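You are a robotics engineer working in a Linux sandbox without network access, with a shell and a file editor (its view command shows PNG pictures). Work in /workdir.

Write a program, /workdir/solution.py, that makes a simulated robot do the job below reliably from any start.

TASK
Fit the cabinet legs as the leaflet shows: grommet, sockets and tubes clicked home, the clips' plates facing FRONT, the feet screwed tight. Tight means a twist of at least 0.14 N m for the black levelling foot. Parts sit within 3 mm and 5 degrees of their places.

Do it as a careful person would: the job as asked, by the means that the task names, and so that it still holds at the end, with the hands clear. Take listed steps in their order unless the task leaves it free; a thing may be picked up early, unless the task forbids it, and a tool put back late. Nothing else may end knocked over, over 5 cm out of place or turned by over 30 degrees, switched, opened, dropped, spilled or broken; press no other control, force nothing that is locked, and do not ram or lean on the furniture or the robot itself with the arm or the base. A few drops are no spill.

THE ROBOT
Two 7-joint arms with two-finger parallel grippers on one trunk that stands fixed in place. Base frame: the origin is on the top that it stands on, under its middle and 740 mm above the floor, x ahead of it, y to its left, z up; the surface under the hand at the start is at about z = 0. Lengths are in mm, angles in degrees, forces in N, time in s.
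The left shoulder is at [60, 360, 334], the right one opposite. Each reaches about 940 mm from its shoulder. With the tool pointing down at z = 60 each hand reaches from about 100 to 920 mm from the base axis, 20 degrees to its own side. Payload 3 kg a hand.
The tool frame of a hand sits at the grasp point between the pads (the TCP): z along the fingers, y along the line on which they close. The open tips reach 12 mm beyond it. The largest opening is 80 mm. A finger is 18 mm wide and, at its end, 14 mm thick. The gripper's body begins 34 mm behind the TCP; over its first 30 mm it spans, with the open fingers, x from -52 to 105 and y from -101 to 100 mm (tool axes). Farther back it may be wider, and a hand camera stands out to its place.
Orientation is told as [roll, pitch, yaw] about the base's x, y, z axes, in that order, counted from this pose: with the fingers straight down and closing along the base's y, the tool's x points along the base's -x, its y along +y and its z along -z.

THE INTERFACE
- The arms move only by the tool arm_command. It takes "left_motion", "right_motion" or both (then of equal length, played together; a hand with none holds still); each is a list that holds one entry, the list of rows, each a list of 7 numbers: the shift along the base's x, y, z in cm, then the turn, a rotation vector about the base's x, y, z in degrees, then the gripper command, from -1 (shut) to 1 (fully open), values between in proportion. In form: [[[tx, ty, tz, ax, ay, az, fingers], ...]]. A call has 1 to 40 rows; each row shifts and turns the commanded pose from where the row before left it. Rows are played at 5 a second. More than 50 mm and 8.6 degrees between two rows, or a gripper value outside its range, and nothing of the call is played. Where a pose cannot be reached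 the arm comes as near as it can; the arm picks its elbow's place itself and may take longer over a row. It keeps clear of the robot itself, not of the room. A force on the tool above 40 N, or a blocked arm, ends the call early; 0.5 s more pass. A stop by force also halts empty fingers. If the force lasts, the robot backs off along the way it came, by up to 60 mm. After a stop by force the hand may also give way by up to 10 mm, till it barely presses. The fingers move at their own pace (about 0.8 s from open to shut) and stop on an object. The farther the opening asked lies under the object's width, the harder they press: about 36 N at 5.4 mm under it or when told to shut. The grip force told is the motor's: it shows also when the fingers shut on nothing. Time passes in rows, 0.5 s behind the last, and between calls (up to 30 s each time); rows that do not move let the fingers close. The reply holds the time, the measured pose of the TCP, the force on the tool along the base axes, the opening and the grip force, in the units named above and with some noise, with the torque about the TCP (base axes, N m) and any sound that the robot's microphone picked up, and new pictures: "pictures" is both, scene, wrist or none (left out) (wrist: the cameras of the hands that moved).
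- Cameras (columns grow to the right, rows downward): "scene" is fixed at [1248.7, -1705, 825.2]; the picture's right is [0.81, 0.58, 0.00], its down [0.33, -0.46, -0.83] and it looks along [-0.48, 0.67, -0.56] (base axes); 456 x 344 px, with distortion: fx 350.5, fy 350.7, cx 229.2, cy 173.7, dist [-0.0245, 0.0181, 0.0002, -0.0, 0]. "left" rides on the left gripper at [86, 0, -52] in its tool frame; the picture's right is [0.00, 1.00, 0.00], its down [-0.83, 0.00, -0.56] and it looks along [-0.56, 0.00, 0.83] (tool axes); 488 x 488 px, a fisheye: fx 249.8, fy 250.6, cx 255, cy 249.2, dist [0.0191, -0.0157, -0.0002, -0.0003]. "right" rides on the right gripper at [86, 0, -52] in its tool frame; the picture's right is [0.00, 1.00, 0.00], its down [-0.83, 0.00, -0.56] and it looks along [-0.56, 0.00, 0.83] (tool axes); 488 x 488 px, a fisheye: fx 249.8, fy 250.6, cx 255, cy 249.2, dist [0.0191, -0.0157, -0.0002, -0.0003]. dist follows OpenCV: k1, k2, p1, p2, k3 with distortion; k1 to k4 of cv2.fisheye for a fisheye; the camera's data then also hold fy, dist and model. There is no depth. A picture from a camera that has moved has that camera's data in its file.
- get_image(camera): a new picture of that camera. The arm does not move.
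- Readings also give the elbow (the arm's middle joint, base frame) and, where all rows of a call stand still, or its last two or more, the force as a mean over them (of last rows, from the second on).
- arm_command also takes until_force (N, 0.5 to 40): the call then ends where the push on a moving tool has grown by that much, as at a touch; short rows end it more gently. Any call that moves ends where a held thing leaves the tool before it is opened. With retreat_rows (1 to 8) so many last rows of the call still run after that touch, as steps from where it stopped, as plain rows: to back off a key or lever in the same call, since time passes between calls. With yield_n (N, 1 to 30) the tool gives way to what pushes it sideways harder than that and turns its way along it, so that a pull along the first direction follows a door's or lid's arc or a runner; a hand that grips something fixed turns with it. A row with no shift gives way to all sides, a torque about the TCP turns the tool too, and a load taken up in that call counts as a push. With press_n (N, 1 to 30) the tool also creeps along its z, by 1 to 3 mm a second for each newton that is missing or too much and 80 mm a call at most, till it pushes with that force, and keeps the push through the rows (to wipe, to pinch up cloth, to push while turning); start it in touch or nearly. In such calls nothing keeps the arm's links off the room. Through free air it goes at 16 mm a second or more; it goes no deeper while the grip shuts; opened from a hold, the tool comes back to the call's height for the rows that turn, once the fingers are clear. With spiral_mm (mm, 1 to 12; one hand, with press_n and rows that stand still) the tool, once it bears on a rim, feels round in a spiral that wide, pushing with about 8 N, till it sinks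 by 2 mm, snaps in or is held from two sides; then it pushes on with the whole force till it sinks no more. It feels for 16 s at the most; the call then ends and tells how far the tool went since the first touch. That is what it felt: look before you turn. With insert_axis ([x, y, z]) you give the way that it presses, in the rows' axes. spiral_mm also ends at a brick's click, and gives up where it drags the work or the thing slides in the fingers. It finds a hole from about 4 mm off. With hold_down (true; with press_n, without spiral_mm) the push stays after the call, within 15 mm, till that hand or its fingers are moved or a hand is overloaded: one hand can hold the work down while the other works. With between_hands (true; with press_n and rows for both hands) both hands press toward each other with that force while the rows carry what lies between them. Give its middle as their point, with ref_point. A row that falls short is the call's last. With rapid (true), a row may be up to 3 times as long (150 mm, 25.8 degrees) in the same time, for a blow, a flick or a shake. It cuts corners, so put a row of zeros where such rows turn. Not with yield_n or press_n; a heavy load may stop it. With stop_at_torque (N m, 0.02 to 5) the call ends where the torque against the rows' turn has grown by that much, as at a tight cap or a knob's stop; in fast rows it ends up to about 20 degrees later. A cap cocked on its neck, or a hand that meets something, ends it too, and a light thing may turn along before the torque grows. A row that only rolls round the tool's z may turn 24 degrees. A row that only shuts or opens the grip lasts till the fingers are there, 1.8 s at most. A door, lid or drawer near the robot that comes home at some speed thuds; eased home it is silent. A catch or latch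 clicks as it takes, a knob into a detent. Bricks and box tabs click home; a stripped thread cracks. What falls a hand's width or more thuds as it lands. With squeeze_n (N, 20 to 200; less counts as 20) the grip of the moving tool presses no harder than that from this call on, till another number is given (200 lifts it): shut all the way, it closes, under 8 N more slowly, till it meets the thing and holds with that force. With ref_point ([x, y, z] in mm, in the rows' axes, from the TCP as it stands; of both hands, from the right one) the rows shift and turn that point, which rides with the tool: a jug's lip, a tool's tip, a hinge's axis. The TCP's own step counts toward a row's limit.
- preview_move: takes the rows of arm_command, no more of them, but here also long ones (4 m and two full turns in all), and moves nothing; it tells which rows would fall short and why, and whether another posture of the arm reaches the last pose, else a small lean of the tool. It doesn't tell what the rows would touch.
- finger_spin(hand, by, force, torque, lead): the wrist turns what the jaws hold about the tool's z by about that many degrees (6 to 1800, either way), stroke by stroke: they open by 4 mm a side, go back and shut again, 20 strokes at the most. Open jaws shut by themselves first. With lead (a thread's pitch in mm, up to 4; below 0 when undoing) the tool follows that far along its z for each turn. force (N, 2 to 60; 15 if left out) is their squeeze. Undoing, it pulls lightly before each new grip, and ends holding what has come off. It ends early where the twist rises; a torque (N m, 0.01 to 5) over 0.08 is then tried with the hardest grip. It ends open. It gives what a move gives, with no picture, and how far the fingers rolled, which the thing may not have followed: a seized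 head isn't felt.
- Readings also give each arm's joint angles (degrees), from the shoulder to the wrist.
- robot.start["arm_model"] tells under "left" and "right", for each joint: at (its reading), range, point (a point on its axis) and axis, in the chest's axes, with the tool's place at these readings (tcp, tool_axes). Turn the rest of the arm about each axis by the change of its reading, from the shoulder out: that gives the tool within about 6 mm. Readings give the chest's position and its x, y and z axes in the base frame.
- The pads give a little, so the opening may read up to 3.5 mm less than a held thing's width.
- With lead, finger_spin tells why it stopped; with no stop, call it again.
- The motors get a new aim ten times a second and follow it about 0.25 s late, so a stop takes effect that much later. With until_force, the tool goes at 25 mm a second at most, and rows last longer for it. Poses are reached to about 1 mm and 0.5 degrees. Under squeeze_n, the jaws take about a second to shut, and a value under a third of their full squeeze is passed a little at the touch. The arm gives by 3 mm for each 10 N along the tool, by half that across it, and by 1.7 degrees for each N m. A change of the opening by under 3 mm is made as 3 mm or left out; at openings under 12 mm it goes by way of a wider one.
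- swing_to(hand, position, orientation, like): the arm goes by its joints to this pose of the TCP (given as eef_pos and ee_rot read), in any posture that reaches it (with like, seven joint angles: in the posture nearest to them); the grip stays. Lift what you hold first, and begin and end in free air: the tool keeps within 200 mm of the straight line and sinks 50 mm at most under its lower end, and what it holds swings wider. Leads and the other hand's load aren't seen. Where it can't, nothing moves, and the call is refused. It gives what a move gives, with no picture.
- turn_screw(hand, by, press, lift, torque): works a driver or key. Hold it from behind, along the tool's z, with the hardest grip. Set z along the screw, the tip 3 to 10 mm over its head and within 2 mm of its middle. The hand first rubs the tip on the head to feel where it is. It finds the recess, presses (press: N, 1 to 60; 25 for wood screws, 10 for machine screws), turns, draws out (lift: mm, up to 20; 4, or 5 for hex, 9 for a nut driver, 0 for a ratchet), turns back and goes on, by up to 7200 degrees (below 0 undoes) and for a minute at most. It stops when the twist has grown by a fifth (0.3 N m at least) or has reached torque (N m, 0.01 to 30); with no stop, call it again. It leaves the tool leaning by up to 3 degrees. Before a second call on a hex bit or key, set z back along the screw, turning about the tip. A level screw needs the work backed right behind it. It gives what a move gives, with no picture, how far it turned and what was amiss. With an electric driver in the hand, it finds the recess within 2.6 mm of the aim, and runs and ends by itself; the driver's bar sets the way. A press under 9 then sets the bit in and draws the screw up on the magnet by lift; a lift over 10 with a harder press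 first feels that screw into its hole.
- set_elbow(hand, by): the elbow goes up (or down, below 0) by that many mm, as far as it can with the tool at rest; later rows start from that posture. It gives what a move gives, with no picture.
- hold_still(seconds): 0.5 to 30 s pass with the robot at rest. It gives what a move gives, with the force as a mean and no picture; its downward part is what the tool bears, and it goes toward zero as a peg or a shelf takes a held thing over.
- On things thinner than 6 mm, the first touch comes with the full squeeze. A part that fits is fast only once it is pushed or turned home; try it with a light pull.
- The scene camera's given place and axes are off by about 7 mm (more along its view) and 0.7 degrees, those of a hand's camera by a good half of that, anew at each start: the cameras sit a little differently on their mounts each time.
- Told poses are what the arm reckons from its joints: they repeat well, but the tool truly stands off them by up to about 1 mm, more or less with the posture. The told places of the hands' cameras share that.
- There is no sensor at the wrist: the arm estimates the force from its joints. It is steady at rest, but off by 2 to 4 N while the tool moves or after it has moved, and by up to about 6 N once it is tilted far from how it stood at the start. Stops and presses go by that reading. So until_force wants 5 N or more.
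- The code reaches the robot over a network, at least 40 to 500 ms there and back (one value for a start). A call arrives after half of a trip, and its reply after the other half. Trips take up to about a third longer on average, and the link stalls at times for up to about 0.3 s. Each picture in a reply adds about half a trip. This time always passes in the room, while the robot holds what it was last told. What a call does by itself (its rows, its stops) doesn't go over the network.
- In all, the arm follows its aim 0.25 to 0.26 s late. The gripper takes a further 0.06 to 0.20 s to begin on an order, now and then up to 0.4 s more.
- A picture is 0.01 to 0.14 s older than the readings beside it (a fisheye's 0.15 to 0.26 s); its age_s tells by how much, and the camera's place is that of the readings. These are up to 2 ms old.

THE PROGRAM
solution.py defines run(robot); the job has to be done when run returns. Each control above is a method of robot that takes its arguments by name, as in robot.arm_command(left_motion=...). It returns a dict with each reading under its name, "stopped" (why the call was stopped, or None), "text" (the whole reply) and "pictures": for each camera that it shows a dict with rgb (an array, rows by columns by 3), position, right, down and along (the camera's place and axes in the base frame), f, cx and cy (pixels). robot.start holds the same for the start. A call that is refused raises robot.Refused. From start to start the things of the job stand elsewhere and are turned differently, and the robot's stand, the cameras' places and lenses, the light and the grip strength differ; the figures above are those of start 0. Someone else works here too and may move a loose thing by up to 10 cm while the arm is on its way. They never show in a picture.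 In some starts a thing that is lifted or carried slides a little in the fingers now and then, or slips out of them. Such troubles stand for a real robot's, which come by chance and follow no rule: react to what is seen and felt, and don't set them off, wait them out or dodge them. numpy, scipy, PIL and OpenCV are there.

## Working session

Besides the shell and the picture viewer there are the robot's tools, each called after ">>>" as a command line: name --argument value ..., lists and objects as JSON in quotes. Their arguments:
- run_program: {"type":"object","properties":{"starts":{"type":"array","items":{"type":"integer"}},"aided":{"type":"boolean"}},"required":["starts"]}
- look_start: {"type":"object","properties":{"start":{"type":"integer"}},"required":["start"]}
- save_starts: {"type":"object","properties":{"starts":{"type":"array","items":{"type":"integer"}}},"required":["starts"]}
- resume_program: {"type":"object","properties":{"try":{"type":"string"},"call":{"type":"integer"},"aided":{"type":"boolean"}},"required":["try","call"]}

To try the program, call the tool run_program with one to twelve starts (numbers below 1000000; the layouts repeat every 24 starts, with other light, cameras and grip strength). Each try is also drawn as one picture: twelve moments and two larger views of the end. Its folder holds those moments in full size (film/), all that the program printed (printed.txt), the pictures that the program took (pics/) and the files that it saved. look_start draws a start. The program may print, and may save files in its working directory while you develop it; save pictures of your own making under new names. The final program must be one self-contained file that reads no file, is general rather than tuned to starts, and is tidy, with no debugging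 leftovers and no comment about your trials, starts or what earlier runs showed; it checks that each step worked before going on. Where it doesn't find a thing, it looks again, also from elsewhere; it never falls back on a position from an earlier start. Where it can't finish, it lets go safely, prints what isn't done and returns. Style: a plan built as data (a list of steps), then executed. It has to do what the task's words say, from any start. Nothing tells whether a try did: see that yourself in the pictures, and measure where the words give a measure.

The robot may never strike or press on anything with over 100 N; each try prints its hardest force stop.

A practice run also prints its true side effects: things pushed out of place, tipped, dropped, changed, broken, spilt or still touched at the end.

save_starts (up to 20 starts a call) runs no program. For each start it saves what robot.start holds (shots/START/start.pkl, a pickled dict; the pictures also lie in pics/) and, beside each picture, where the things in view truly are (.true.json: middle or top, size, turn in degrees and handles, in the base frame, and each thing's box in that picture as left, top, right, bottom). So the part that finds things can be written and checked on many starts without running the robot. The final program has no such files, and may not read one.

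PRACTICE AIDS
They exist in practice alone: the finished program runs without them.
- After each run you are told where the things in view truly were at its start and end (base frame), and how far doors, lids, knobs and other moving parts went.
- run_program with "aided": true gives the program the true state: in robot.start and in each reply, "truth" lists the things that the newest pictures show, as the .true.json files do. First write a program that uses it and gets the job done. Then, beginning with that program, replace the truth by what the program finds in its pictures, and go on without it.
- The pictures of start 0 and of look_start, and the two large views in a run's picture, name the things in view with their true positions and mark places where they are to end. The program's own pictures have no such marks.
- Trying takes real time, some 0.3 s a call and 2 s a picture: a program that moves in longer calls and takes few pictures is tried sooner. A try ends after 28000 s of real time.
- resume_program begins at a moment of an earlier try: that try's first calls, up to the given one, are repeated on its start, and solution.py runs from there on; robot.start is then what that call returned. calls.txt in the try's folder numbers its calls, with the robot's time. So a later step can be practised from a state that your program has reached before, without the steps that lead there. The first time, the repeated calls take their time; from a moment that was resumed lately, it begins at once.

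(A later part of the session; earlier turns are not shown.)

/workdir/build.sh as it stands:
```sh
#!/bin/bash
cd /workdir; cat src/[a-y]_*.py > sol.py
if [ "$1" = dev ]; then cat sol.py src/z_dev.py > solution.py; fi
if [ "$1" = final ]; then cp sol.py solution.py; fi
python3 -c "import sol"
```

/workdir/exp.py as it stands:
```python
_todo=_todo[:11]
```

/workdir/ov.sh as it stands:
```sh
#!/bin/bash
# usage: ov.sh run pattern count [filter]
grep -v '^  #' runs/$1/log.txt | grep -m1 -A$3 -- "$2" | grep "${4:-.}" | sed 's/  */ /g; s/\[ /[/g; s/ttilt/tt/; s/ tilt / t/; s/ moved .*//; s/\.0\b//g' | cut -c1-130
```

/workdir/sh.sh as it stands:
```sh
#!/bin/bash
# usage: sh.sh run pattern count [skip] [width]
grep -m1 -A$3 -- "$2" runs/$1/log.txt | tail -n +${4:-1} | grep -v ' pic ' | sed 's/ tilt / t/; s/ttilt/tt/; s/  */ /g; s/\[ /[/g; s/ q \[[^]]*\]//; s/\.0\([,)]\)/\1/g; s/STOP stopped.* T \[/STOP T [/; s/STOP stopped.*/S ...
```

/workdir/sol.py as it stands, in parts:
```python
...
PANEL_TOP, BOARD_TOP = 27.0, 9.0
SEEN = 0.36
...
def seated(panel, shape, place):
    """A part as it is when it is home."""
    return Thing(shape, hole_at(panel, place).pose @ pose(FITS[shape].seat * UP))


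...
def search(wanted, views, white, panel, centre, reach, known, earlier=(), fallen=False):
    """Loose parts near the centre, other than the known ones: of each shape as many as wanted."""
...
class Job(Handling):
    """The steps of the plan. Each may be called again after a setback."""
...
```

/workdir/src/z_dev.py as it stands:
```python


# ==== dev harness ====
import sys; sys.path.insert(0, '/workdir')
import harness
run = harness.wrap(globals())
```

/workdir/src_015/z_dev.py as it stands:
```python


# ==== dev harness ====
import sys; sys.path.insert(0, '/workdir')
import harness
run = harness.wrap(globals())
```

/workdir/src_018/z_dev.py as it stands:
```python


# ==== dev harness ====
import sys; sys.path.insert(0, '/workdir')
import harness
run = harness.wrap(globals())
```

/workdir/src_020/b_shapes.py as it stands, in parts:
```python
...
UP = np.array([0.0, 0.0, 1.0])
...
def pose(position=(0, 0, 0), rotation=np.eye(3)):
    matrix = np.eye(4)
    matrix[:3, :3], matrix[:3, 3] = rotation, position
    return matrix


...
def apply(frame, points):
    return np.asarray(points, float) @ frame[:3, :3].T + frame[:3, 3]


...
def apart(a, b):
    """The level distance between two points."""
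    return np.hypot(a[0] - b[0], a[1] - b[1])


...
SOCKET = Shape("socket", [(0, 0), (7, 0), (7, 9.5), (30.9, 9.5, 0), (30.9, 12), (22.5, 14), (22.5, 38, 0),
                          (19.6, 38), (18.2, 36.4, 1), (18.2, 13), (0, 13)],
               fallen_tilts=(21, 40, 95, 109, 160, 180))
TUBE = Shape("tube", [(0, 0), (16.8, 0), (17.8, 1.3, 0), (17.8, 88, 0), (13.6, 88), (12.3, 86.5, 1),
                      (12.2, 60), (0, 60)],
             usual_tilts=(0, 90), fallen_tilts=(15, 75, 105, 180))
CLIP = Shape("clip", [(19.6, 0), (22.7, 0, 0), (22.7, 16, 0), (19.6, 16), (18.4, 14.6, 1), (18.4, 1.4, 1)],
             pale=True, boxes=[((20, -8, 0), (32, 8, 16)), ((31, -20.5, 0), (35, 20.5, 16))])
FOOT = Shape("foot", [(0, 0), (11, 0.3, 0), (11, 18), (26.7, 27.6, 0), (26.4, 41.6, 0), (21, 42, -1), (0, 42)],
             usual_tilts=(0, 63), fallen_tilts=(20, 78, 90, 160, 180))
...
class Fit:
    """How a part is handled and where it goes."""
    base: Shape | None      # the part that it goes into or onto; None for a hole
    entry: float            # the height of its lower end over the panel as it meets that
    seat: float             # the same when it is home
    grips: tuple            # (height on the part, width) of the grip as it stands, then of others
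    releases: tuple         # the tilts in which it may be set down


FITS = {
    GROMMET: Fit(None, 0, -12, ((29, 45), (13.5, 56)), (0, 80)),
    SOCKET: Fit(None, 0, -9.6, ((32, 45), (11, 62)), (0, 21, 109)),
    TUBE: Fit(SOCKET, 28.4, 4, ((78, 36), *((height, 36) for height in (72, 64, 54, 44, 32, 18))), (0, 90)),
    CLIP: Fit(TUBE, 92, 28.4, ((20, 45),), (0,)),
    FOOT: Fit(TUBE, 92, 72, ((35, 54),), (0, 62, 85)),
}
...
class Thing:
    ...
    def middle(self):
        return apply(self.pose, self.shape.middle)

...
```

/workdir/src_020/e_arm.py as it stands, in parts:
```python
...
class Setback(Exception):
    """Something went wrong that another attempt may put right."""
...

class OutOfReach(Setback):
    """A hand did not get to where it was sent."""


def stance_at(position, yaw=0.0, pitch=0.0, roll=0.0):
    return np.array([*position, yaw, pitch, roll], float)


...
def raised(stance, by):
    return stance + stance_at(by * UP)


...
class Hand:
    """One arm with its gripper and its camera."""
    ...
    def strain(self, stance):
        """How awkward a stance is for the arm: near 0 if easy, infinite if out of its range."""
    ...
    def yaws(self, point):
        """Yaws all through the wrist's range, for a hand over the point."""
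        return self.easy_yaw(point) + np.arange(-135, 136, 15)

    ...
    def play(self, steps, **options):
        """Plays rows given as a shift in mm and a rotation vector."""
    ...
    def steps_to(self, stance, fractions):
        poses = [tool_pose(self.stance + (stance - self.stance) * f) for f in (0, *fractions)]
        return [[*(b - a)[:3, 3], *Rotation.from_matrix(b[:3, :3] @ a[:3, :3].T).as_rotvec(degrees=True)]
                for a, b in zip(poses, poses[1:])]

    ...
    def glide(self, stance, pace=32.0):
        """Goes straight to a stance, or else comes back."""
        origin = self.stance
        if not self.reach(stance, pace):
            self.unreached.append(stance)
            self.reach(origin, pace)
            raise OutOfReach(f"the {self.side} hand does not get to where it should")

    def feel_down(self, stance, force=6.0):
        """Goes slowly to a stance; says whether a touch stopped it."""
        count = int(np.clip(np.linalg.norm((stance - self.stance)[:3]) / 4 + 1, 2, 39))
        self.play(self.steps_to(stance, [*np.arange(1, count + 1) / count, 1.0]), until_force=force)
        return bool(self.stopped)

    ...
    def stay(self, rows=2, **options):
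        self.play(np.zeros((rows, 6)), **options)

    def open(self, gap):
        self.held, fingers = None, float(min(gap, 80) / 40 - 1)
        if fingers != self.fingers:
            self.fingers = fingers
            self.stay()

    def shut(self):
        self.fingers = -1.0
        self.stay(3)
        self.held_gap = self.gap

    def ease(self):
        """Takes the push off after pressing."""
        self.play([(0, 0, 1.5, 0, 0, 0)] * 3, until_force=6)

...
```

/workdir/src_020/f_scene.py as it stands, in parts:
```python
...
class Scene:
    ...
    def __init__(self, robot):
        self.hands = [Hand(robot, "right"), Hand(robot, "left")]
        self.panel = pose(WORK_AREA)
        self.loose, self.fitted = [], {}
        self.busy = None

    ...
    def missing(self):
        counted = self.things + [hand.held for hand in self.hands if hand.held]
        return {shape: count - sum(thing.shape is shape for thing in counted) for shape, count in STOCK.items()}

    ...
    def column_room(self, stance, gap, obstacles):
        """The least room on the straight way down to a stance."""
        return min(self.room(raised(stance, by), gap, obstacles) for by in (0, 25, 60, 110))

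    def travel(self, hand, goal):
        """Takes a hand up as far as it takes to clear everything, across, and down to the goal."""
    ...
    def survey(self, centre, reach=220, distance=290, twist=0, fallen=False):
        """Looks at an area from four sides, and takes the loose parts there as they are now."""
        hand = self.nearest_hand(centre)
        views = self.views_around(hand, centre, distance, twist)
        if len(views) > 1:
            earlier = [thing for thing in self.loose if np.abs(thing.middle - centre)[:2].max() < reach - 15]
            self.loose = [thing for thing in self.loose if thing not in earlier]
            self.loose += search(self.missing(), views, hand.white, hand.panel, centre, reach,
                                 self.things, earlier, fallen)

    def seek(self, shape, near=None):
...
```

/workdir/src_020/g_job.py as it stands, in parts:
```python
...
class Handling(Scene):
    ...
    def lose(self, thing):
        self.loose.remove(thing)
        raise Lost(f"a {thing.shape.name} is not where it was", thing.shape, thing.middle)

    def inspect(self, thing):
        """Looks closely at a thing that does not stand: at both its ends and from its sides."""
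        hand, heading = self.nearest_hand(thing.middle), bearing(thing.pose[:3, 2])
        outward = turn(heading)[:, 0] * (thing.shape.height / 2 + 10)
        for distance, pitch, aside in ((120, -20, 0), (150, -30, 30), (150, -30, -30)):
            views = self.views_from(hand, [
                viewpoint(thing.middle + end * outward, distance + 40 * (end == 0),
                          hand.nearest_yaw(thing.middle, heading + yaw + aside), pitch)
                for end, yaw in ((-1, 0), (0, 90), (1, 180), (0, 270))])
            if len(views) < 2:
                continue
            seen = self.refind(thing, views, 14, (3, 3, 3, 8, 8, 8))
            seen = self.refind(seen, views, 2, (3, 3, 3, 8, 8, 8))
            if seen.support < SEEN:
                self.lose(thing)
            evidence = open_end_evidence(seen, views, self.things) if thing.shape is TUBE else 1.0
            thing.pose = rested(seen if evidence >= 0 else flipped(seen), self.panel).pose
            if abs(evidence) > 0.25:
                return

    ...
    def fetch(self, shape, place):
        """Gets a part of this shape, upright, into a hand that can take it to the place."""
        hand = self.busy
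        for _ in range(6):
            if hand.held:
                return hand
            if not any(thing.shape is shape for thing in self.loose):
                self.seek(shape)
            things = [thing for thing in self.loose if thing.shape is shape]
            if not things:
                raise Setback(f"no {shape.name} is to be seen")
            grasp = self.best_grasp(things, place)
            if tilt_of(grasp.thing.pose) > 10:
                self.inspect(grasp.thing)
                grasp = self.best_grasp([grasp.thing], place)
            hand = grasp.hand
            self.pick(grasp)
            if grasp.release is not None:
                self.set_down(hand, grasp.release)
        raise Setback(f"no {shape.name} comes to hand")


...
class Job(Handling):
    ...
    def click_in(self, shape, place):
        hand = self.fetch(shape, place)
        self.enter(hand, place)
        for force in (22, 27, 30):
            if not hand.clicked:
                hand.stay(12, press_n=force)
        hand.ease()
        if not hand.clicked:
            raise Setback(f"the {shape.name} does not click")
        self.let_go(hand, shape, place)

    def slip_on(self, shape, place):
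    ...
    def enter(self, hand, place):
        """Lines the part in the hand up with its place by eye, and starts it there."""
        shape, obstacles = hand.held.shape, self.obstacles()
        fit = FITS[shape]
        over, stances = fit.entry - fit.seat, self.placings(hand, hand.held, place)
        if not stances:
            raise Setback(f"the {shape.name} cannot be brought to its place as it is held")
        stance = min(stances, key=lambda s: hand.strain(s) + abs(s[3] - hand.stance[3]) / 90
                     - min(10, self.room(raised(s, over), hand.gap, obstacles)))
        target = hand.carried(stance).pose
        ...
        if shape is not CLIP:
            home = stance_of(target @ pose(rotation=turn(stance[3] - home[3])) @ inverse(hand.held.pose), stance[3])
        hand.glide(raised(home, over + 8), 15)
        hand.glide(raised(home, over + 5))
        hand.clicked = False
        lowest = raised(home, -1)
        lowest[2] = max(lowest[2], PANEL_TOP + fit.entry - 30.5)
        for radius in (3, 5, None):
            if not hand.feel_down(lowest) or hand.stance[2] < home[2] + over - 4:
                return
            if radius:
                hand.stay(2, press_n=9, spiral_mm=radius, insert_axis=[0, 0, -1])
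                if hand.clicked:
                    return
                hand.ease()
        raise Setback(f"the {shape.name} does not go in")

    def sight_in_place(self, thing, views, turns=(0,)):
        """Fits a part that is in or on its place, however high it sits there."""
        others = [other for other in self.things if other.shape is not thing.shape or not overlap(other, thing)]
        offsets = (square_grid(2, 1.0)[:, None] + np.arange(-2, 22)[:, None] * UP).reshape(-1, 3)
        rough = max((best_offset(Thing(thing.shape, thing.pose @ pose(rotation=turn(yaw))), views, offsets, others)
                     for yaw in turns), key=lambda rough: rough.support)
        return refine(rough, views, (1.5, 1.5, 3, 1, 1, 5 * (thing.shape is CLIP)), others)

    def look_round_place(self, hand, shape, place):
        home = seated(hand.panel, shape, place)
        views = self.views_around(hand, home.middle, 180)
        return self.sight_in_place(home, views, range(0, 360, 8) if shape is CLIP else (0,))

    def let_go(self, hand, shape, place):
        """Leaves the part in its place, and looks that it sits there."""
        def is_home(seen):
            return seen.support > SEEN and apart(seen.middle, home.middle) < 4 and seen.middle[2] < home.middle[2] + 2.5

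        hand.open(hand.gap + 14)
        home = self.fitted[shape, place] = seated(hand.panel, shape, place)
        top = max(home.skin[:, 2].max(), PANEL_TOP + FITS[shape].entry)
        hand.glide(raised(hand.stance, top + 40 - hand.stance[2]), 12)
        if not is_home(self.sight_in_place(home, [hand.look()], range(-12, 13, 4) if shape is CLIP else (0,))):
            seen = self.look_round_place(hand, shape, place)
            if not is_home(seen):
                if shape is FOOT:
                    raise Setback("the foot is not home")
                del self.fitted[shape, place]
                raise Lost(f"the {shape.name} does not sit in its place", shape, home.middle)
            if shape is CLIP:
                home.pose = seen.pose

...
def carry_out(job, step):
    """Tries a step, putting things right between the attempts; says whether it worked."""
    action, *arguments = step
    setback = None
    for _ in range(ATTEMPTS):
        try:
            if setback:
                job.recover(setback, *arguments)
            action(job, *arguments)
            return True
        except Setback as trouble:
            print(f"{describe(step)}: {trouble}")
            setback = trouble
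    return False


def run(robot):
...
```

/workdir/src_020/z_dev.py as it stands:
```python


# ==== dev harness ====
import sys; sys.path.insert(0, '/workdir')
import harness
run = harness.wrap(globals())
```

```bash
cd /workdir; python3 - <<'EOF'
import re
def sub(path, old, new):
    s=open(path).read(); assert s.count(old)==1,(path,old,s.count(old)); open(path,'w').write(s.replace(old,new))
# Fit.bite
sub('src/b_shapes.py','''    seat: float             # the same when it is home
''','''    seat: float             # the same when it is home
    bite: float             # how far it has to be in to count as started
''')
sub('src/b_shapes.py','Fit(None, 0, -12, (','Fit(None, 0, -12, 4, (')
sub('src/b_shapes.py','Fit(None, 0, -9.6, (','Fit(None, 0, -9.6, 2, (')
sub('src/b_shapes.py','Fit(SOCKET, 28.4, 4, (','Fit(SOCKET, 28.4, 4, 4, (')
sub('src/b_shapes.py','Fit(TUBE, 92, 28.4, (','Fit(TUBE, 92, 28.4, 4, (')
sub('src/b_shapes.py','Fit(TUBE, 92, 72, (','Fit(TUBE, 92, 72, 4, (')
# Hand.press
sub('src/e_arm.py','''    def ease(self):
''','''    def press(self, stance, force):
        """Pushes down, and steers back onto the upright through a stance, as the arm gives sideways."""
        self.play(self.steps_to(raised(stance, self.stance[2] - stance[2]), [0.5] + [1.0] * 7), press_n=force)

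    def ease(self):
''')
sub('src/e_arm.py','''class OutOfReach(Setback):
    """A hand did not get to where it was sent."""
''','''class OutOfReach(Setback):
    """A hand did not get to where it was sent."""


class Gone(Setback):
    """A part has been looked for everywhere in vain."""
''')
# doubts
sub('src/f_scene.py','self.loose, self.fitted = [], {}','self.loose, self.fitted, self.mistaken = [], {}, []')
sub('src/f_scene.py','''            self.loose += search(self.missing(), views, hand.white, hand.panel, centre, reach,
                                 self.things, earlier, fallen)
''','''            found = search(self.missing(), views, hand.white, hand.panel, centre, reach, self.things, earlier, fallen)
            self.loose += [thing for thing in found if thing.support > SEEN + self.doubt(thing)]

    def doubt(self, thing):
        """How much clearer a thing has to show where a close look has found none of its shape."""
        return 0.1 * sum(other.shape is thing.shape and apart(other.middle, thing.middle) < 15
                         for other in self.mistaken)
''')
sub('src/g_job.py','''            if seen.support < SEEN:
                self.lose(thing)
            evidence''','''            self.confirm(thing, seen)
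            evidence''')
sub('src/g_job.py','''        if seen.support < SEEN:
            self.lose(thing)
        thing.pose = seen.pose
''','''        self.confirm(thing, seen)
        thing.pose = seen.pose
''')
sub('src/g_job.py','''    def inspect(self, thing):
''','''    def confirm(self, thing, seen):
        """Gives a thing up if a close look does not show it."""
        if seen.support < SEEN:
            self.mistaken.append(thing)
            self.lose(thing)

    def inspect(self, thing):
''')
sub('src/g_job.py','raise Setback(f"no {shape.name} is to be seen")','raise Gone(f"no {shape.name} is to be seen")')
sub('src/g_job.py','''            setback = trouble
    return False''','''            setback = trouble
        if isinstance(setback, Gone):
            break
    return False''')
sub('src/g_job.py','''        hand = self.fetch(shape, place)
        self.enter(hand, place)
        for force in (22, 27, 30):
            if not hand.clicked:
                hand.stay(12, press_n=force)
        hand.ease()
        if not hand.clicked:
            raise Setback(f"the {shape.name} does not click")
        self.let_go(hand, shape, place)
''','''        """Presses a part home. One that sticks is left in its place, as a pull on it would lift the panel."""
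        if (shape, place) in self.fitted:
            hand = self.busy
            home = self.retake(hand, shape, place)
        else:
            hand = self.fetch(shape, place)
            home = self.enter(hand, place)
        for force in (9, 16, 22, 27, 30, 30):
            if not hand.clicked:
                hand.press(home, force)
        hand.press(home, 14)
        hand.ease()
        if not hand.clicked:
            hand.open(hand.gap + 14)
            raise Setback(f"the {shape.name} does not click")
        self.let_go(hand, shape, place)
        hand.clicked = False
''')
sub('src/g_job.py','''"""Lines the part in the hand up with its place by eye, and starts it there."""''',
 '''"""Lines the part in the hand up by eye and starts it in its place; gives the stance that has it home."""''')
sub('src/g_job.py','''            if not hand.feel_down(lowest) or hand.stance[2] < home[2] + over - 4:
                return
''','''            if not hand.feel_down(lowest) or hand.stance[2] < home[2] + over - fit.bite:
                return home
''')
sub('src/g_job.py','''                if hand.clicked:
                    return
                hand.ease()
        raise Setback(f"the {shape.name} does not go in")
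''','''                if hand.clicked:
                    return home
                hand.ease()
        raise Setback(f"the {shape.name} does not go in")

    def retake(self, hand, shape, place):
        """Closes on a part that is started in its place; gives the stance that has it home."""
        thing, (height, width) = self.fitted[shape, place], FITS[shape].grips[0]
        grip, obstacles = apply(seated(hand.panel, shape, place).pose, height * UP), self.obstacles(but=thing)
        home = max((stance_at(grip, yaw) for yaw in hand.yaws(grip)),
                   key=lambda stance: min(10, self.column_room(stance, width + 20, obstacles)) - hand.strain(stance))
        stance = raised(home, thing.pose[2, 3] + height - home[2])
        self.travel(hand, raised(stance, 40))
        hand.open(width + 20)
        hand.glide(stance, 10)
        hand.shut()
        del self.fitted[shape, place]
        if abs(hand.gap - width) > 3.5:
            raise Setback(f"the fingers do not close on the {shape.name}")
        return home
''')
sub('src/g_job.py','''            seen = self.look_round_place(hand, shape, place)
            if seen.support > 0.45 and shape is CLIP and seen.middle[2] < seated(self.panel, CLIP, place).middle[2] + 8:
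                self.fitted[shape, place] = seen
                return
            if seen.support > 0.45:
                self.loose.append(seen)
                return
''','''            seen, fit = self.look_round_place(hand, shape, place), FITS[shape]
            if seen.support > 0.45:
                if shape is not FOOT and seen.pose[2, 3] < PANEL_TOP + min(fit.entry - fit.bite, fit.seat + 8):
                    self.fitted[shape, place] = seen
                else:
                    self.loose.append(seen)
                return
''')
EOF
./build.sh dev; cat resume.json; echo '{"run":"021_start1044","call":137,"steps":8}' > resume.json; rm exp.py; ls runs | tail -20
```

```text
{"run":"015_start1","call":302}
019_start17
019_start19
019_start21
019_start8
020_start1018
020_start1022
020_start1031
020_start1044
020_start1057
020_start1063
020_start1079
020_start1085
020_start1098
020_start1106
021_start1022
021_start1044
021_start1063
022_start1022
023_start1022
024_start1022
```

>>> resume_program --try "021_start1044" --call 137 --aided true

```text
start 1044: the program ran to its end; ended at 684 s after 189 calls; force stops 0; side effects: none; picture: runs/025_start1044/film.png
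truly, at the start (base frame, mm): white plinth clip middle [566.0, -295.0, 17.0], turned 90.0 degrees; white plinth clip middle [572.0, -376.0, 17.0], turned -9.0 degrees; grey leg socket middle [380.0, -295.0, 29.0], turned 90.0 degrees; black leg tube middle [375.0, 315.0, 53.0], turned 90.0 degrees; black levelling foot middle [462.0, 478.0, 21.0], turned 60.0 degrees; grey leg socket middle [380.0, -390.0, 29.0], turned 90.0 degrees; black leg tube middle [375.0, 400.0, 53.0], turned 90.0 degrees; black levelling foot middle [527.0, 366.0, 30.0], turned 175.0 degrees; grey leg socket middle [475.0, -295.0, 29.0], turned 90.0 degrees; black leg tube middle [450.0, 315.0, 53.0], turned 90.0 degrees; black levelling foot middle [645.0, 313.0, 30.0], turned 90.0 degrees; grey leg socket middle [475.0, -390.0, 29.0], turned 90.0 degrees; black leg tube middle [450.0, 400.0, 53.0], turned 90.0 degrees; black levelling foot middle [671.0, 414.0, 30.0], turned -51.0 degrees; white waste grommet middle [655.0, -340.0, 22.0], turned 90.0 degrees; cabinet bottom panel middle [480.0, 10.0, 18.0], turned 90.0 degrees
truly, at the end (base frame, mm): white plinth clip middle [569.0, 190.0, 63.0], turned 93.0 degrees; white plinth clip middle [572.0, -376.0, 17.0], turned -9.0 degrees; grey leg socket middle [562.0, -170.0, 36.0], turned 84.0 degrees; black leg tube middle [563.0, 190.0, 75.0], turned 95.0 degrees; black levelling foot middle [462.0, 478.0, 21.0], turned 60.0 degrees; grey leg socket middle [398.0, -170.0, 36.0], turned 120.0 degrees; black leg tube middle [399.0, 190.0, 75.0], turned 85.0 degrees; black levelling foot middle [527.0, 366.0, 30.0], turned 175.0 degrees; grey leg socket middle [563.0, 190.0, 36.0], turned 98.0 degrees; black leg tube middle [398.0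, -170.0, 75.0], turned 84.0 degrees; black levelling foot middle [645.0, 313.0, 30.0], turned 90.0 degrees; grey leg socket middle [399.0, 190.0, 36.0], turned 166.0 degrees; black leg tube middle [562.0, -170.0, 75.0], turned 83.0 degrees; black levelling foot middle [671.0, 414.0, 30.0], turned -51.0 degrees; white waste grommet middle [420.0, 10.0, 28.0], turned 135.0 degrees; cabinet bottom panel middle [480.0, 10.0, 18.0], turned 90.0 degrees
slip on, clip, left front: a clip slipped out of the fingers
All four legs are fitted.
```

```bash
cd /workdir; ./sh.sh 025_start1044 'at call 137' 26 12 220; echo; grep -h 'press_n\|STEP\|SETBACK' runs/025_start1044/log.txt | sed 's/  */ /g; s/\[ /[/g; s/ q \[[^]]*\]//; s/ t[0-9]*\/[0-9]* / /; s/ Mz [^ ]*//; s/'"'"'//g; s/\.0\([,)]\)/\1/g' | cut -c1-200
```

```text
 #146 r 23 [396.9 190. 108.3] [-0.2 0. 58.2] F [-0.6 -1.6 -0.3] gap 44.2 T [(so, 397, 189, 96, 166, 1)]
HOLD socket [396.5 188.7 96.6] t0.4 sup 1.00 ERR [-0.5 -0.3 0.6] tt 1 sup 0.72 shift [1.3 -0.3 -1.4]
REFIND hole [397.8 188.9 27. ] t0.0 sup 0.69 moved [0.2 -0.5 0. ]
 #148 r 7 [397.8 189.7 65.3] [-0.2 0. 58.2] F [-1. -0.4 2.1] gap 44.2 T [(so, 398, 189, 53, 166, 1)]
 #149 r 5 [398.7 190.2 63.3] [0.2 -0.5 58.7] F [-2. -2.1 3.5] gap 44.2 T [(so, 399, 189, 51, 167, 0)]
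 #150 r 6{uf: 6.0} [398.1 190.6 53.7] [0.2 -0.5 58.7] F [-0.3 -0.2 1. ] gap 44.2 STOP T [(so, 398, 190, 41, 167, 0)]
 #151 r 8{press_n: 9} [398.1 190.9 53.6] [-0.1 -0.1 58.3] F [-2.5 -0.1 7.7] gap 44.2 T [(so, 398, 190, 41, 166, 1)]
 #152 r 8{press_n: 16} [398. 190.7 53.1] [0. -0.3 58.3] F [-3.8 -3.2 15.5] gap 44.2 T [(so, 398, 190, 41, 166, 0)]
 #153 r 8{press_n: 22} [398.3 190.7 52.1] [0.1 -0.5 58.4] F [-6.3 -2.1 21.9] gap 44.2 T [(so, 398, 190, 40, 166, 0)]
 #154 r 8{press_n: 27} [398.3 190.6 48.2] [0.3 -0.8 58.4] F [-9.1 -6.7 25.9] gap 44.2 [heard: snap] T [(so, 398, 190, 36, 166, 0)]
 #155 r 8{press_n: 14} [398.3 190.5 48. ] [-0.1 -0.4 58.5] F [-4.6 1.3 13.5] gap 43.8 T [(so, 398, 190, 36, 166, 0)]
 #156 r 3{uf: 6} [398.3 190.5 47.9] [-0.1 -0.3 58.6] F [-2.7 -0.6 2.5] gap 43.8 STOP T [(so, 398, 190, 36, 166, 0)]
 #157 r 2 [398.3 190.5 47.9] [-0.1 -0.3 58.6] F [-2.4 -0.8 2.2] gap 57.9 T [(so, 398, 190, 36, 166, 0)]
 #158 r 8 [398.3 190.4 95.3] [-0.1 -0.3 58.6] F [1. -2.1 -0.9] gap 57.9 T [(so, 398, 190, 36, 166, 0)]

STEP click_in socket left rear at call 137
 #151 r 8{press_n: 9} [398.1 190.9 53.6] [-0.1 -0.1 58.3] F [-2.5 -0.1 7.7] gap 44.2 T [(so, 398, 190, 41, 166, 1)]
 #152 r 8{press_n: 16} [398. 190.7 53.1] [0. -0.3 58.3] F [-3.8 -3.2 15.5] gap 44.2 T [(so, 398, 190, 41, 166, 0)]
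 #153 r 8{press_n: 22} [398.3 190.7 52.1] [0.1 -0.5 58.4] F [-6.3 -2.1 21.9] gap 44.2 T [(so, 398, 190, 40, 166, 0)]
 #154 r 8{press_n: 27} [398.3 190.6 48.2] [0.3 -0.8 58.4] F [-9.1 -6.7 25.9] gap 44.2 [heard: snap] T [(so, 398, 190, 36, 166, 0)]
 #155 r 8{press_n: 14} [398.3 190.5 48. ] [-0.1 -0.4 58.5] F [-4.6 1.3 13.5] gap 43.8 T [(so, 398, 190, 36, 166, 0)]
STEP click_in socket right front at call 159
 #173 r 8{press_n: 9} [561.9 -170.2 54.1] [0. 0.5 35.9] F [-5.8 -1.4 8. ] gap 44.2 T [(so, 562, -170, 42, 84, 0)]
 #174 r 8{press_n: 16} [561.9 -170.1 53. ] [-0.1 0.6 35.4] F [-7.3 -4.2 16. ] gap 44.2 T [(so, 562, -170, 41, 83, 0)]
 #175 r 8{press_n: 22} [561.9 -170.2 48.2] [0.2 0.2 35.8] F [-10.3 -4.4 21. ] gap 44.2 [heard: snap] T [(so, 562, -170, 36, 84, 0)]
 #176 r 8{press_n: 14} [561.8 -170.1 48. ] [-0.1 0.3 35.8] F [-6.6 -1.8 13.2] gap 44.2 T [(so, 562, -170, 36, 84, 0)]
STEP click_in socket right rear at call 180
 #194 r 8{press_n: 9} [398.3 -169.9 54.3] [-0.1 0.2 14.2] F [-7.2 -2.6 7.4] gap 43.8 T [(so, 397, -170, 42, 121, 2)]
 #195 r 8{press_n: 16} [398.6 -170. 53.2] [0.1 0.1 14.3] F [-9.7 -1.9 14.8] gap 43.8 T [(so, 398, -170, 41, 121, 2)]
 #196 r 8{press_n: 22} [399. -170. 51.3] [0. 0.1 14.3] F [-7.9 -5.4 20.7] gap 43.8 T [(so, 398, -170, 39, 121, 1)]
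 #197 r 8{press_n: 27} [399.7 -169.4 47.6] [0.3 -0.2 14.4] F [-5.6 -5.2 26. ] gap 43.8 [heard: snap] T [(so, 398, -170, 36, 121, 0)]
 #198 r 8{press_n: 14} [399.7 -169.4 47.3] [0.4 0.3 14.5] F [-1.6 -1.4 14.8] gap 43.5 T [(so, 398, -170, 36, 120, 0)]
STEP click_in tube right rear at call 203
 #218 l 8{press_n: 9} [398.2 -171. 109.6] [-0.2 -0.2 -57.4] F [-1.6 1.6 8.8] gap 35.5 T [(so, 398, -170, 36, 120, 0), (tu, 398, -170, 76, 84, 0)]
 #219 l 8{press_n: 16} [398.1 -170.9 109.5] [-0.1 -0.4 -57.4] F [-1.2 1.6 14.5] gap 35.5 T [(so, 398, -170, 36, 120, 0), (tu, 398, -170, 76, 84, 0)]
 #220 l 8{press_n: 22} [398.6 -171.4 109.3] [-0.2 -0.1 -57.4] F [-0.4 2.5 21.9] gap 35.5 T [(so, 398, -170, 36, 120, 0), (tu, 398, -171, 76, 84, 0)]
 #221 l 8{press_n: 27} [398.4 -171.2 108.3] [-0.2 -0.1 -57.4] F [-2.7 3.9 27.9] gap 35.5 [heard: snap] T [(so, 398, -170, 36, 120, 0), (tu, 398, -170, 75, 84, 0)]
 #222 l 8{press_n: 14} [397.9 -170.1 108.3] [-0.2 -0.1 -57.4] F [1.5 -2.8 12.7] gap 35.5 T [(so, 398, -170, 36, 120, 0), (tu, 398, -170, 75, 84, 0)]
STEP click_in tube right front at call 226
 #240 l 8{press_n: 9} [562.5 -171. 109.4] [-0.2 0.3 -46.6] F [-0.2 1.4 9.4] gap 35.5 T [(so, 562, -170, 36, 84, 0), (tu, 562, -171, 76, 83, 0)]
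 #241 l 8{press_n: 16} [562.4 -170.9 109.3] [-0.2 0.1 -46.6] F [-0.4 0.8 15.4] gap 35.5 T [(so, 562, -170, 36, 84, 0), (tu, 562, -171, 76, 83, 0)]
 #242 l 8{press_n: 22} [562.4 -170.8 108.2] [-0.2 0.1 -46.7] F [-3.7 2.1 21.9] gap 35.5 [heard: snap] T [(so, 562, -170, 36, 84, 0), (tu, 562, -170, 75, 83, 0)]
 #243 l 8{press_n: 14} [562.1 -170. 108.1] [-0.5 -0.2 -46.3] F [1.4 -0.7 14.6] gap 35.5 T [(so, 562, -170, 36, 84, 0), (tu, 562, -170, 75, 83, 0)]
STEP click_in tube left front at call 247
 #261 l 8{press_n: 9} [563.4 189.7 111.8] [0. 0.3 -64. ] F [-0.7 1.2 7.9] gap 35.5 T [(tu, 563, 190, 77, 94, 0), (so, 563, 190, 37, 98, 1)]
 #262 l 8{press_n: 16} [562.9 189.5 110.5] [0.5 0.1 -63.5] F [-2.8 1.3 14.4] gap 35.5 T [(tu, 563, 189, 76, 95, 0), (so, 562, 190, 36, 98, 0)]
 #263 l 8{press_n: 22} [563.4 189.4 110.2] [0.2 0. -63.6] F [-6.2 0.5 21.1] gap 35.5 T [(tu, 563, 190, 76, 95, 0), (so, 563, 190, 36, 98, 0)]
 #264 l 8{press_n: 27} [562.7 189.3 109.4] [0.4 0. -63.6] F [-7.5 0.8 27.5] gap 35.5 [heard: snap] T [(tu, 563, 189, 75, 95, 0), (so, 563, 190, 36, 98, 0)]
 #265 l 8{press_n: 14} [562.5 189.5 109.4] [0.4 0. -63.6] F [-2.6 -0.8 13.8] gap 35.5 T [(tu, 563, 190, 75, 95, 0), (so, 563, 190, 36, 98, 0)]
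STEP click_in tube left rear at call 269
 #283 l 8{press_n: 9} [399. 189.6 109.4] [0.1 -0.2 -26.6] F [-1.4 1.6 9.5] gap 35.8 T [(tu, 399, 190, 76, 86, 0), (so, 399, 190, 36, 166, 0)]
 #284 l 8{press_n: 16} [398.6 190. 108.2] [0. -0.3 -26.6] F [-2.2 1.2 14.8] gap 35.8 [heard: snap] T [(tu, 399, 190, 75, 86, 0), (so, 399, 190, 36, 166, 0)]
 #285 l 8{press_n: 14} [398.6 189.6 108.2] [0.3 -0.2 -26.9] F [-2. 1.3 12.7] gap 35.8 T [(tu, 399, 190, 75, 85, 0), (so, 399, 190, 36, 166, 0)]
STEP slip_on clip left front at call 289
SETBACK a clip slipped out of the fingers
STEP slip_on clip left front at call 309
```

```bash
cd /workdir; echo '{"run":"021_start1044","call":97,"steps":6}' > resume.json; cat > exp.py <<'EOF'
_tried=set(); _weak=[False]
_ci=Job.click_in; _pr=Hand.press
def _press(self,stance,force): return _pr(self,stance,min(force,7) if _weak[0] else force)
Hand.press=_press
def click_in(job,shape,place):
    _weak[0]=(shape.name,place) not in _tried and place in('middle','left rear','right rear'); _tried.add((shape.name,place))
    return _ci(job,shape,place)
_todo=[(click_in,*s[1:]) for s in _todo]
EOF
```

```text
(no output)
```

>>> resume_program --try "021_start1044" --call 97 --aided true

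```text
start 1044: the program ran to its end; ended at 742 s after 269 calls; force stops 0; side effects: none; picture: runs/026_start1044/film.png
truly, at the start (base frame, mm): white plinth clip middle [566.0, -295.0, 17.0], turned 90.0 degrees; white plinth clip middle [572.0, -376.0, 17.0], turned -9.0 degrees; grey leg socket middle [380.0, -295.0, 29.0], turned 90.0 degrees; black leg tube middle [375.0, 315.0, 53.0], turned 90.0 degrees; black levelling foot middle [462.0, 478.0, 21.0], turned 60.0 degrees; grey leg socket middle [380.0, -390.0, 29.0], turned 90.0 degrees; black leg tube middle [375.0, 400.0, 53.0], turned 90.0 degrees; black levelling foot middle [527.0, 366.0, 30.0], turned 175.0 degrees; grey leg socket middle [475.0, -295.0, 29.0], turned 90.0 degrees; black leg tube middle [450.0, 315.0, 53.0], turned 90.0 degrees; black levelling foot middle [645.0, 313.0, 30.0], turned 90.0 degrees; grey leg socket middle [475.0, -390.0, 29.0], turned 90.0 degrees; black leg tube middle [450.0, 400.0, 53.0], turned 90.0 degrees; black levelling foot middle [671.0, 414.0, 30.0], turned -51.0 degrees; white waste grommet middle [655.0, -340.0, 22.0], turned 90.0 degrees; cabinet bottom panel middle [480.0, 10.0, 18.0], turned 90.0 degrees
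truly, at the end (base frame, mm): white plinth clip middle [566.0, -295.0, 17.0], turned 90.0 degrees; white plinth clip middle [572.0, -376.0, 17.0], turned -9.0 degrees; grey leg socket middle [562.0, -170.0, 36.0], turned 96.0 degrees; black leg tube middle [375.0, 315.0, 53.0], turned 90.0 degrees; black levelling foot middle [462.0, 478.0, 21.0], turned 60.0 degrees; grey leg socket middle [398.0, -170.0, 36.0], turned 121.0 degrees; black leg tube middle [375.0, 400.0, 53.0], turned 90.0 degrees; black levelling foot middle [527.0, 366.0, 30.0], turned 175.0 degrees; grey leg socket middle [562.0, 190.0, 36.0], turned 83.0 degrees; black leg tube middle [398.0, -170.0, 75.0], turned 84.0 degrees; black levelling foot middle [645.0, 313.0, 30.0], turned 90.0 degrees; grey leg socket middle [398.0, 190.0, 36.0], turned 163.0 degrees; black leg tube middle [450.0, 400.0, 53.0], turned 90.0 degrees; black levelling foot middle [671.0, 414.0, 30.0], turned -51.0 degrees; white waste grommet middle [420.0, 10.0, 28.0], turned 136.0 degrees; cabinet bottom panel middle [480.0, 10.0, 18.0], turned 90.0 degrees
click in, grommet, middle: the grommet does not click
click in, socket, left rear: the socket does not click
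click in, socket, right front: a socket slipped out of the fingers
click in, socket, right rear: the socket does not click
click in, tube, right rear: the tube does not click
All four legs are fitted.
```

```bash
cd /workdir; ./ov.sh 026_start1044 'STEP' 200 'STEP\|SETB\|SIGHT\|GRASP'; ./sh.sh 026_start1044 'the tube does not click' 40 14 200
```

```text
STEP click_in grommet middle at call 97
GRASP right [449.9 -46.4 56. 23.8 0. 0. ] open 67 release None grip 29 merit 15.1
SETBACK the grommet does not click
SIGHT grommet [419.6 9.3 29.7] t0.1 sup 0.81 ERR [-0.4 -0.7 0.7] tt 0
STEP click_in grommet middle at call 130
SIGHT grommet [419.5 9.1 28.5] t0.5 sup 0.76 ERR [-0.5 -0.9 0.5] tt 0
STEP click_in socket left front at call 142
GRASP right [474.7 -295.1 41. 38.9 0. 0. ] open 67 release None grip 32 merit 9.8
SIGHT socket [561.4 189.2 36.3] t0.3 sup 0.80 ERR [-0.6 -0.8 0.3] tt 0
STEP click_in socket left rear at call 163
GRASP right [474.5 -390.2 41. -19.2 0. 0. ] open 67 release None grip 32 merit 8.8
SETBACK the socket does not click
SIGHT socket [397.4 188.6 42.1] t1 sup 0.78 ERR [-0.6 -1.4 0.1] tt 1
STEP click_in socket left rear at call 201
SIGHT socket [397.5 188.9 36.7] t0.6 sup 0.80 ERR [-0.5 -1.1 0.7] tt 1
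STEP click_in socket right front at call 213
GRASP right [379.6 -295.2 41. 41.4 0. 0. ] open 67 release None grip 32 merit 8.2
SETBACK a socket slipped out of the fingers
STEP click_in socket right front at call 238
GRASP right [418.1 -271.8 41. 88.8 0. 0. ] open 67 release None grip 32 merit 10.2
SIGHT socket [561.5 -170.7 36.5] t0.2 sup 0.84 ERR [-0.5 -0.7 0.5] tt 0
STEP click_in socket right rear at call 260
GRASP right [379.5 -390.2 41. -20.4 0. 0. ] open 67 release None grip 32 merit 5.5
SETBACK the socket does not click
SIGHT socket [397.4 -171.5 42.2] t0.8 sup 0.78 ERR [-0.6 -1.5 0.2] tt 1
STEP click_in socket right rear at call 300
SIGHT socket [397.7 -171.1 36.9] t0.6 sup 0.77 ERR [-0.3 -1.1 0.9] tt 1
STEP click_in tube right rear at call 314
GRASP left [449.9 315.4 87. -51.6 0. 0. ] open 58 release None grip 78 merit 8.9
SETBACK the tube does not click
SIGHT tube [397.8 -170. 76.2] t0.1 sup 0.79 ERR [-0.2 -0. -0.8] tt 0
STEP click_in tube right rear at call 353
SIGHT tube [397.2 -170.4 74.3] t0.4 sup 0.73 ERR [-0.8 -0.4 -0.7] tt 0
 #350 l 7 [381.6 -182.8 203.1] [0.1 -9.9 -142.3] F [-0.6 0.5 0.6] gap 79.7 T [(so, 398, -170, 36, 121, 0), (tu, 398, -170, 77, 84, 0)]
 #352 l 15 [383. -156. 203.] [-0.1 -10.2 137.2] F [0.6 1. -0.1] gap 79.7 T [(so, 398, -170, 36, 121, 0), (tu, 398, -170, 77, 84, 0)]
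SIGHT tube [397.8 -170. 76.2] t0.1 sup 0.79 ERR [-0.2 -0. -0.8] tt 0 moved [-0.1 -0.3 1.2]
STEP click_in tube right rear at call 353
 #354 l 13 [398.4 -169.6 150.2] [0. -0.1 -162.7] F [-0.3 0.5 0.3] gap 79.7 T [(so, 398, -170, 36, 121, 0), (tu, 398, -170, 77, 84, 0)]
 #355 l 2 [398.4 -169.6 150.2] [0. -0.1 -162.7] F [-0.3 0.6 0.3] gap 55.7 T [(so, 398, -170, 36, 121, 0), (tu, 398, -170, 77, 84, 0)]
 #356 l 9 [397.4 -170.1 110.5] [-0.3 0.3 -162.2] F [-0.9 0. 2. ] gap 55.7 T [(so, 398, -170, 36, 121, 0), (tu, 398, -170, 77, 84, 0)]
 #357 l 3 [397.3 -170.1 110.4] [-0.3 0.3 -162.2] F [-0.8 0.1 2.2] gap 35.8 T [(so, 398, -170, 36, 121, 0), (tu, 398, -170, 77, 84, 0)]
 #358 l 8{press_n: 9} [397.9 -169.8 110.3] [0.1 -0.1 -162.7] F [-1.5 3.2 8. ] gap 35.8 T [(so, 398, -170, 36, 121, 0), (tu, 398, -170, 76, 84, 1)]
 #359 l 8{press_n: 16} [398.3 -170.3 110.1] [-0.2 -0.1 -162.2] F [-2.6 4.7 15.6] gap 35.8 T [(so, 398, -170, 36, 121, 0), (tu, 399, -170, 76, 84, 0)]
 #360 l 8{press_n: 22} [398.2 -170.4 109.7] [0. 0.2 -162.7] F [-4. 5. 23.2] gap 35.8 T [(so, 398, -170, 36, 121, 0), (tu, 399, -170, 76, 84, 0)]
 #361 l 8{press_n: 27} [397.9 -170.4 108.7] [0.4 0.1 -162.4] F [-3.9 4.9 26.8] gap 35.8 [heard: snap] T [(so, 398, -170, 36, 121, 0), (tu, 398, -170, 75, 84, 0)]
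 #362 l 8{press_n: 14} [397.9 -170.2 108.7] [0.5 0.1 -162.4] F [-1.5 -0.9 14.1] gap 35.8 T [(so, 398, -170, 36, 121, 0), (tu, 398, -170, 75, 84, 0)]
 #363 l 3{uf: 6} [397.8 -170. 108.8] [0.6 0. -162.5] F [1.3 -2.6 2.6] gap 35.8 STOP T [(so, 398, -170, 36, 121, 0), (tu, 398, -170, 75, 84, 0)]
 #364 l 2 [396.9 -167.6 108.7] [0.2 -0.3 -162.5] F [-0.7 -0.6 2. ] gap 49.6 T [(so, 398, -170, 36, 121, 0), (tu, 398, -170, 75, 84, 0)]
 #365 l 9 [397.2 -167.6 158.5] [0.2 -0.3 -162.5] F [-0.8 0. 0. ] gap 49.6 T [(so, 398, -170, 36, 121, 0), (tu, 398, -170, 75, 84, 0)]
SIGHT tube [397.2 -170.4 74.3] t0.4 sup 0.73 ERR [-0.8 -0.4 -0.7] tt 0 moved [-0.8 -0.7 -0.7]
FINAL [(cl, 566, -295, 17, 90, 0), (cl, 572, -376, 17, -9, 0), (so, 562, -170, 36, 96, 0), (tu, 375, 315, 53, 90, 0), (fo, 462, 478, 21, 60, 0), (so, 398, -170, 36, 121, 0), (tu, 375, 400, 53, 90, 0),
END 366 calls 39 pics 1009 s real 31 cpu
```

```bash
cd /workdir; rm -f exp.py; ./build.sh final; cp solution.py sol_027.py; rm -rf src_027; cp -r src src_027; wc -l solution.py; awk 'length>120' solution.py | head; python3 -m pyflakes solution.py 2>&1 | head; grep -n 'open(\|pickle\|harness\|truth' solution.py | grep -v 'hand.open\|def open' | head
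```

```text
1638 solution.py
python3.13: No module named pyflakes
```

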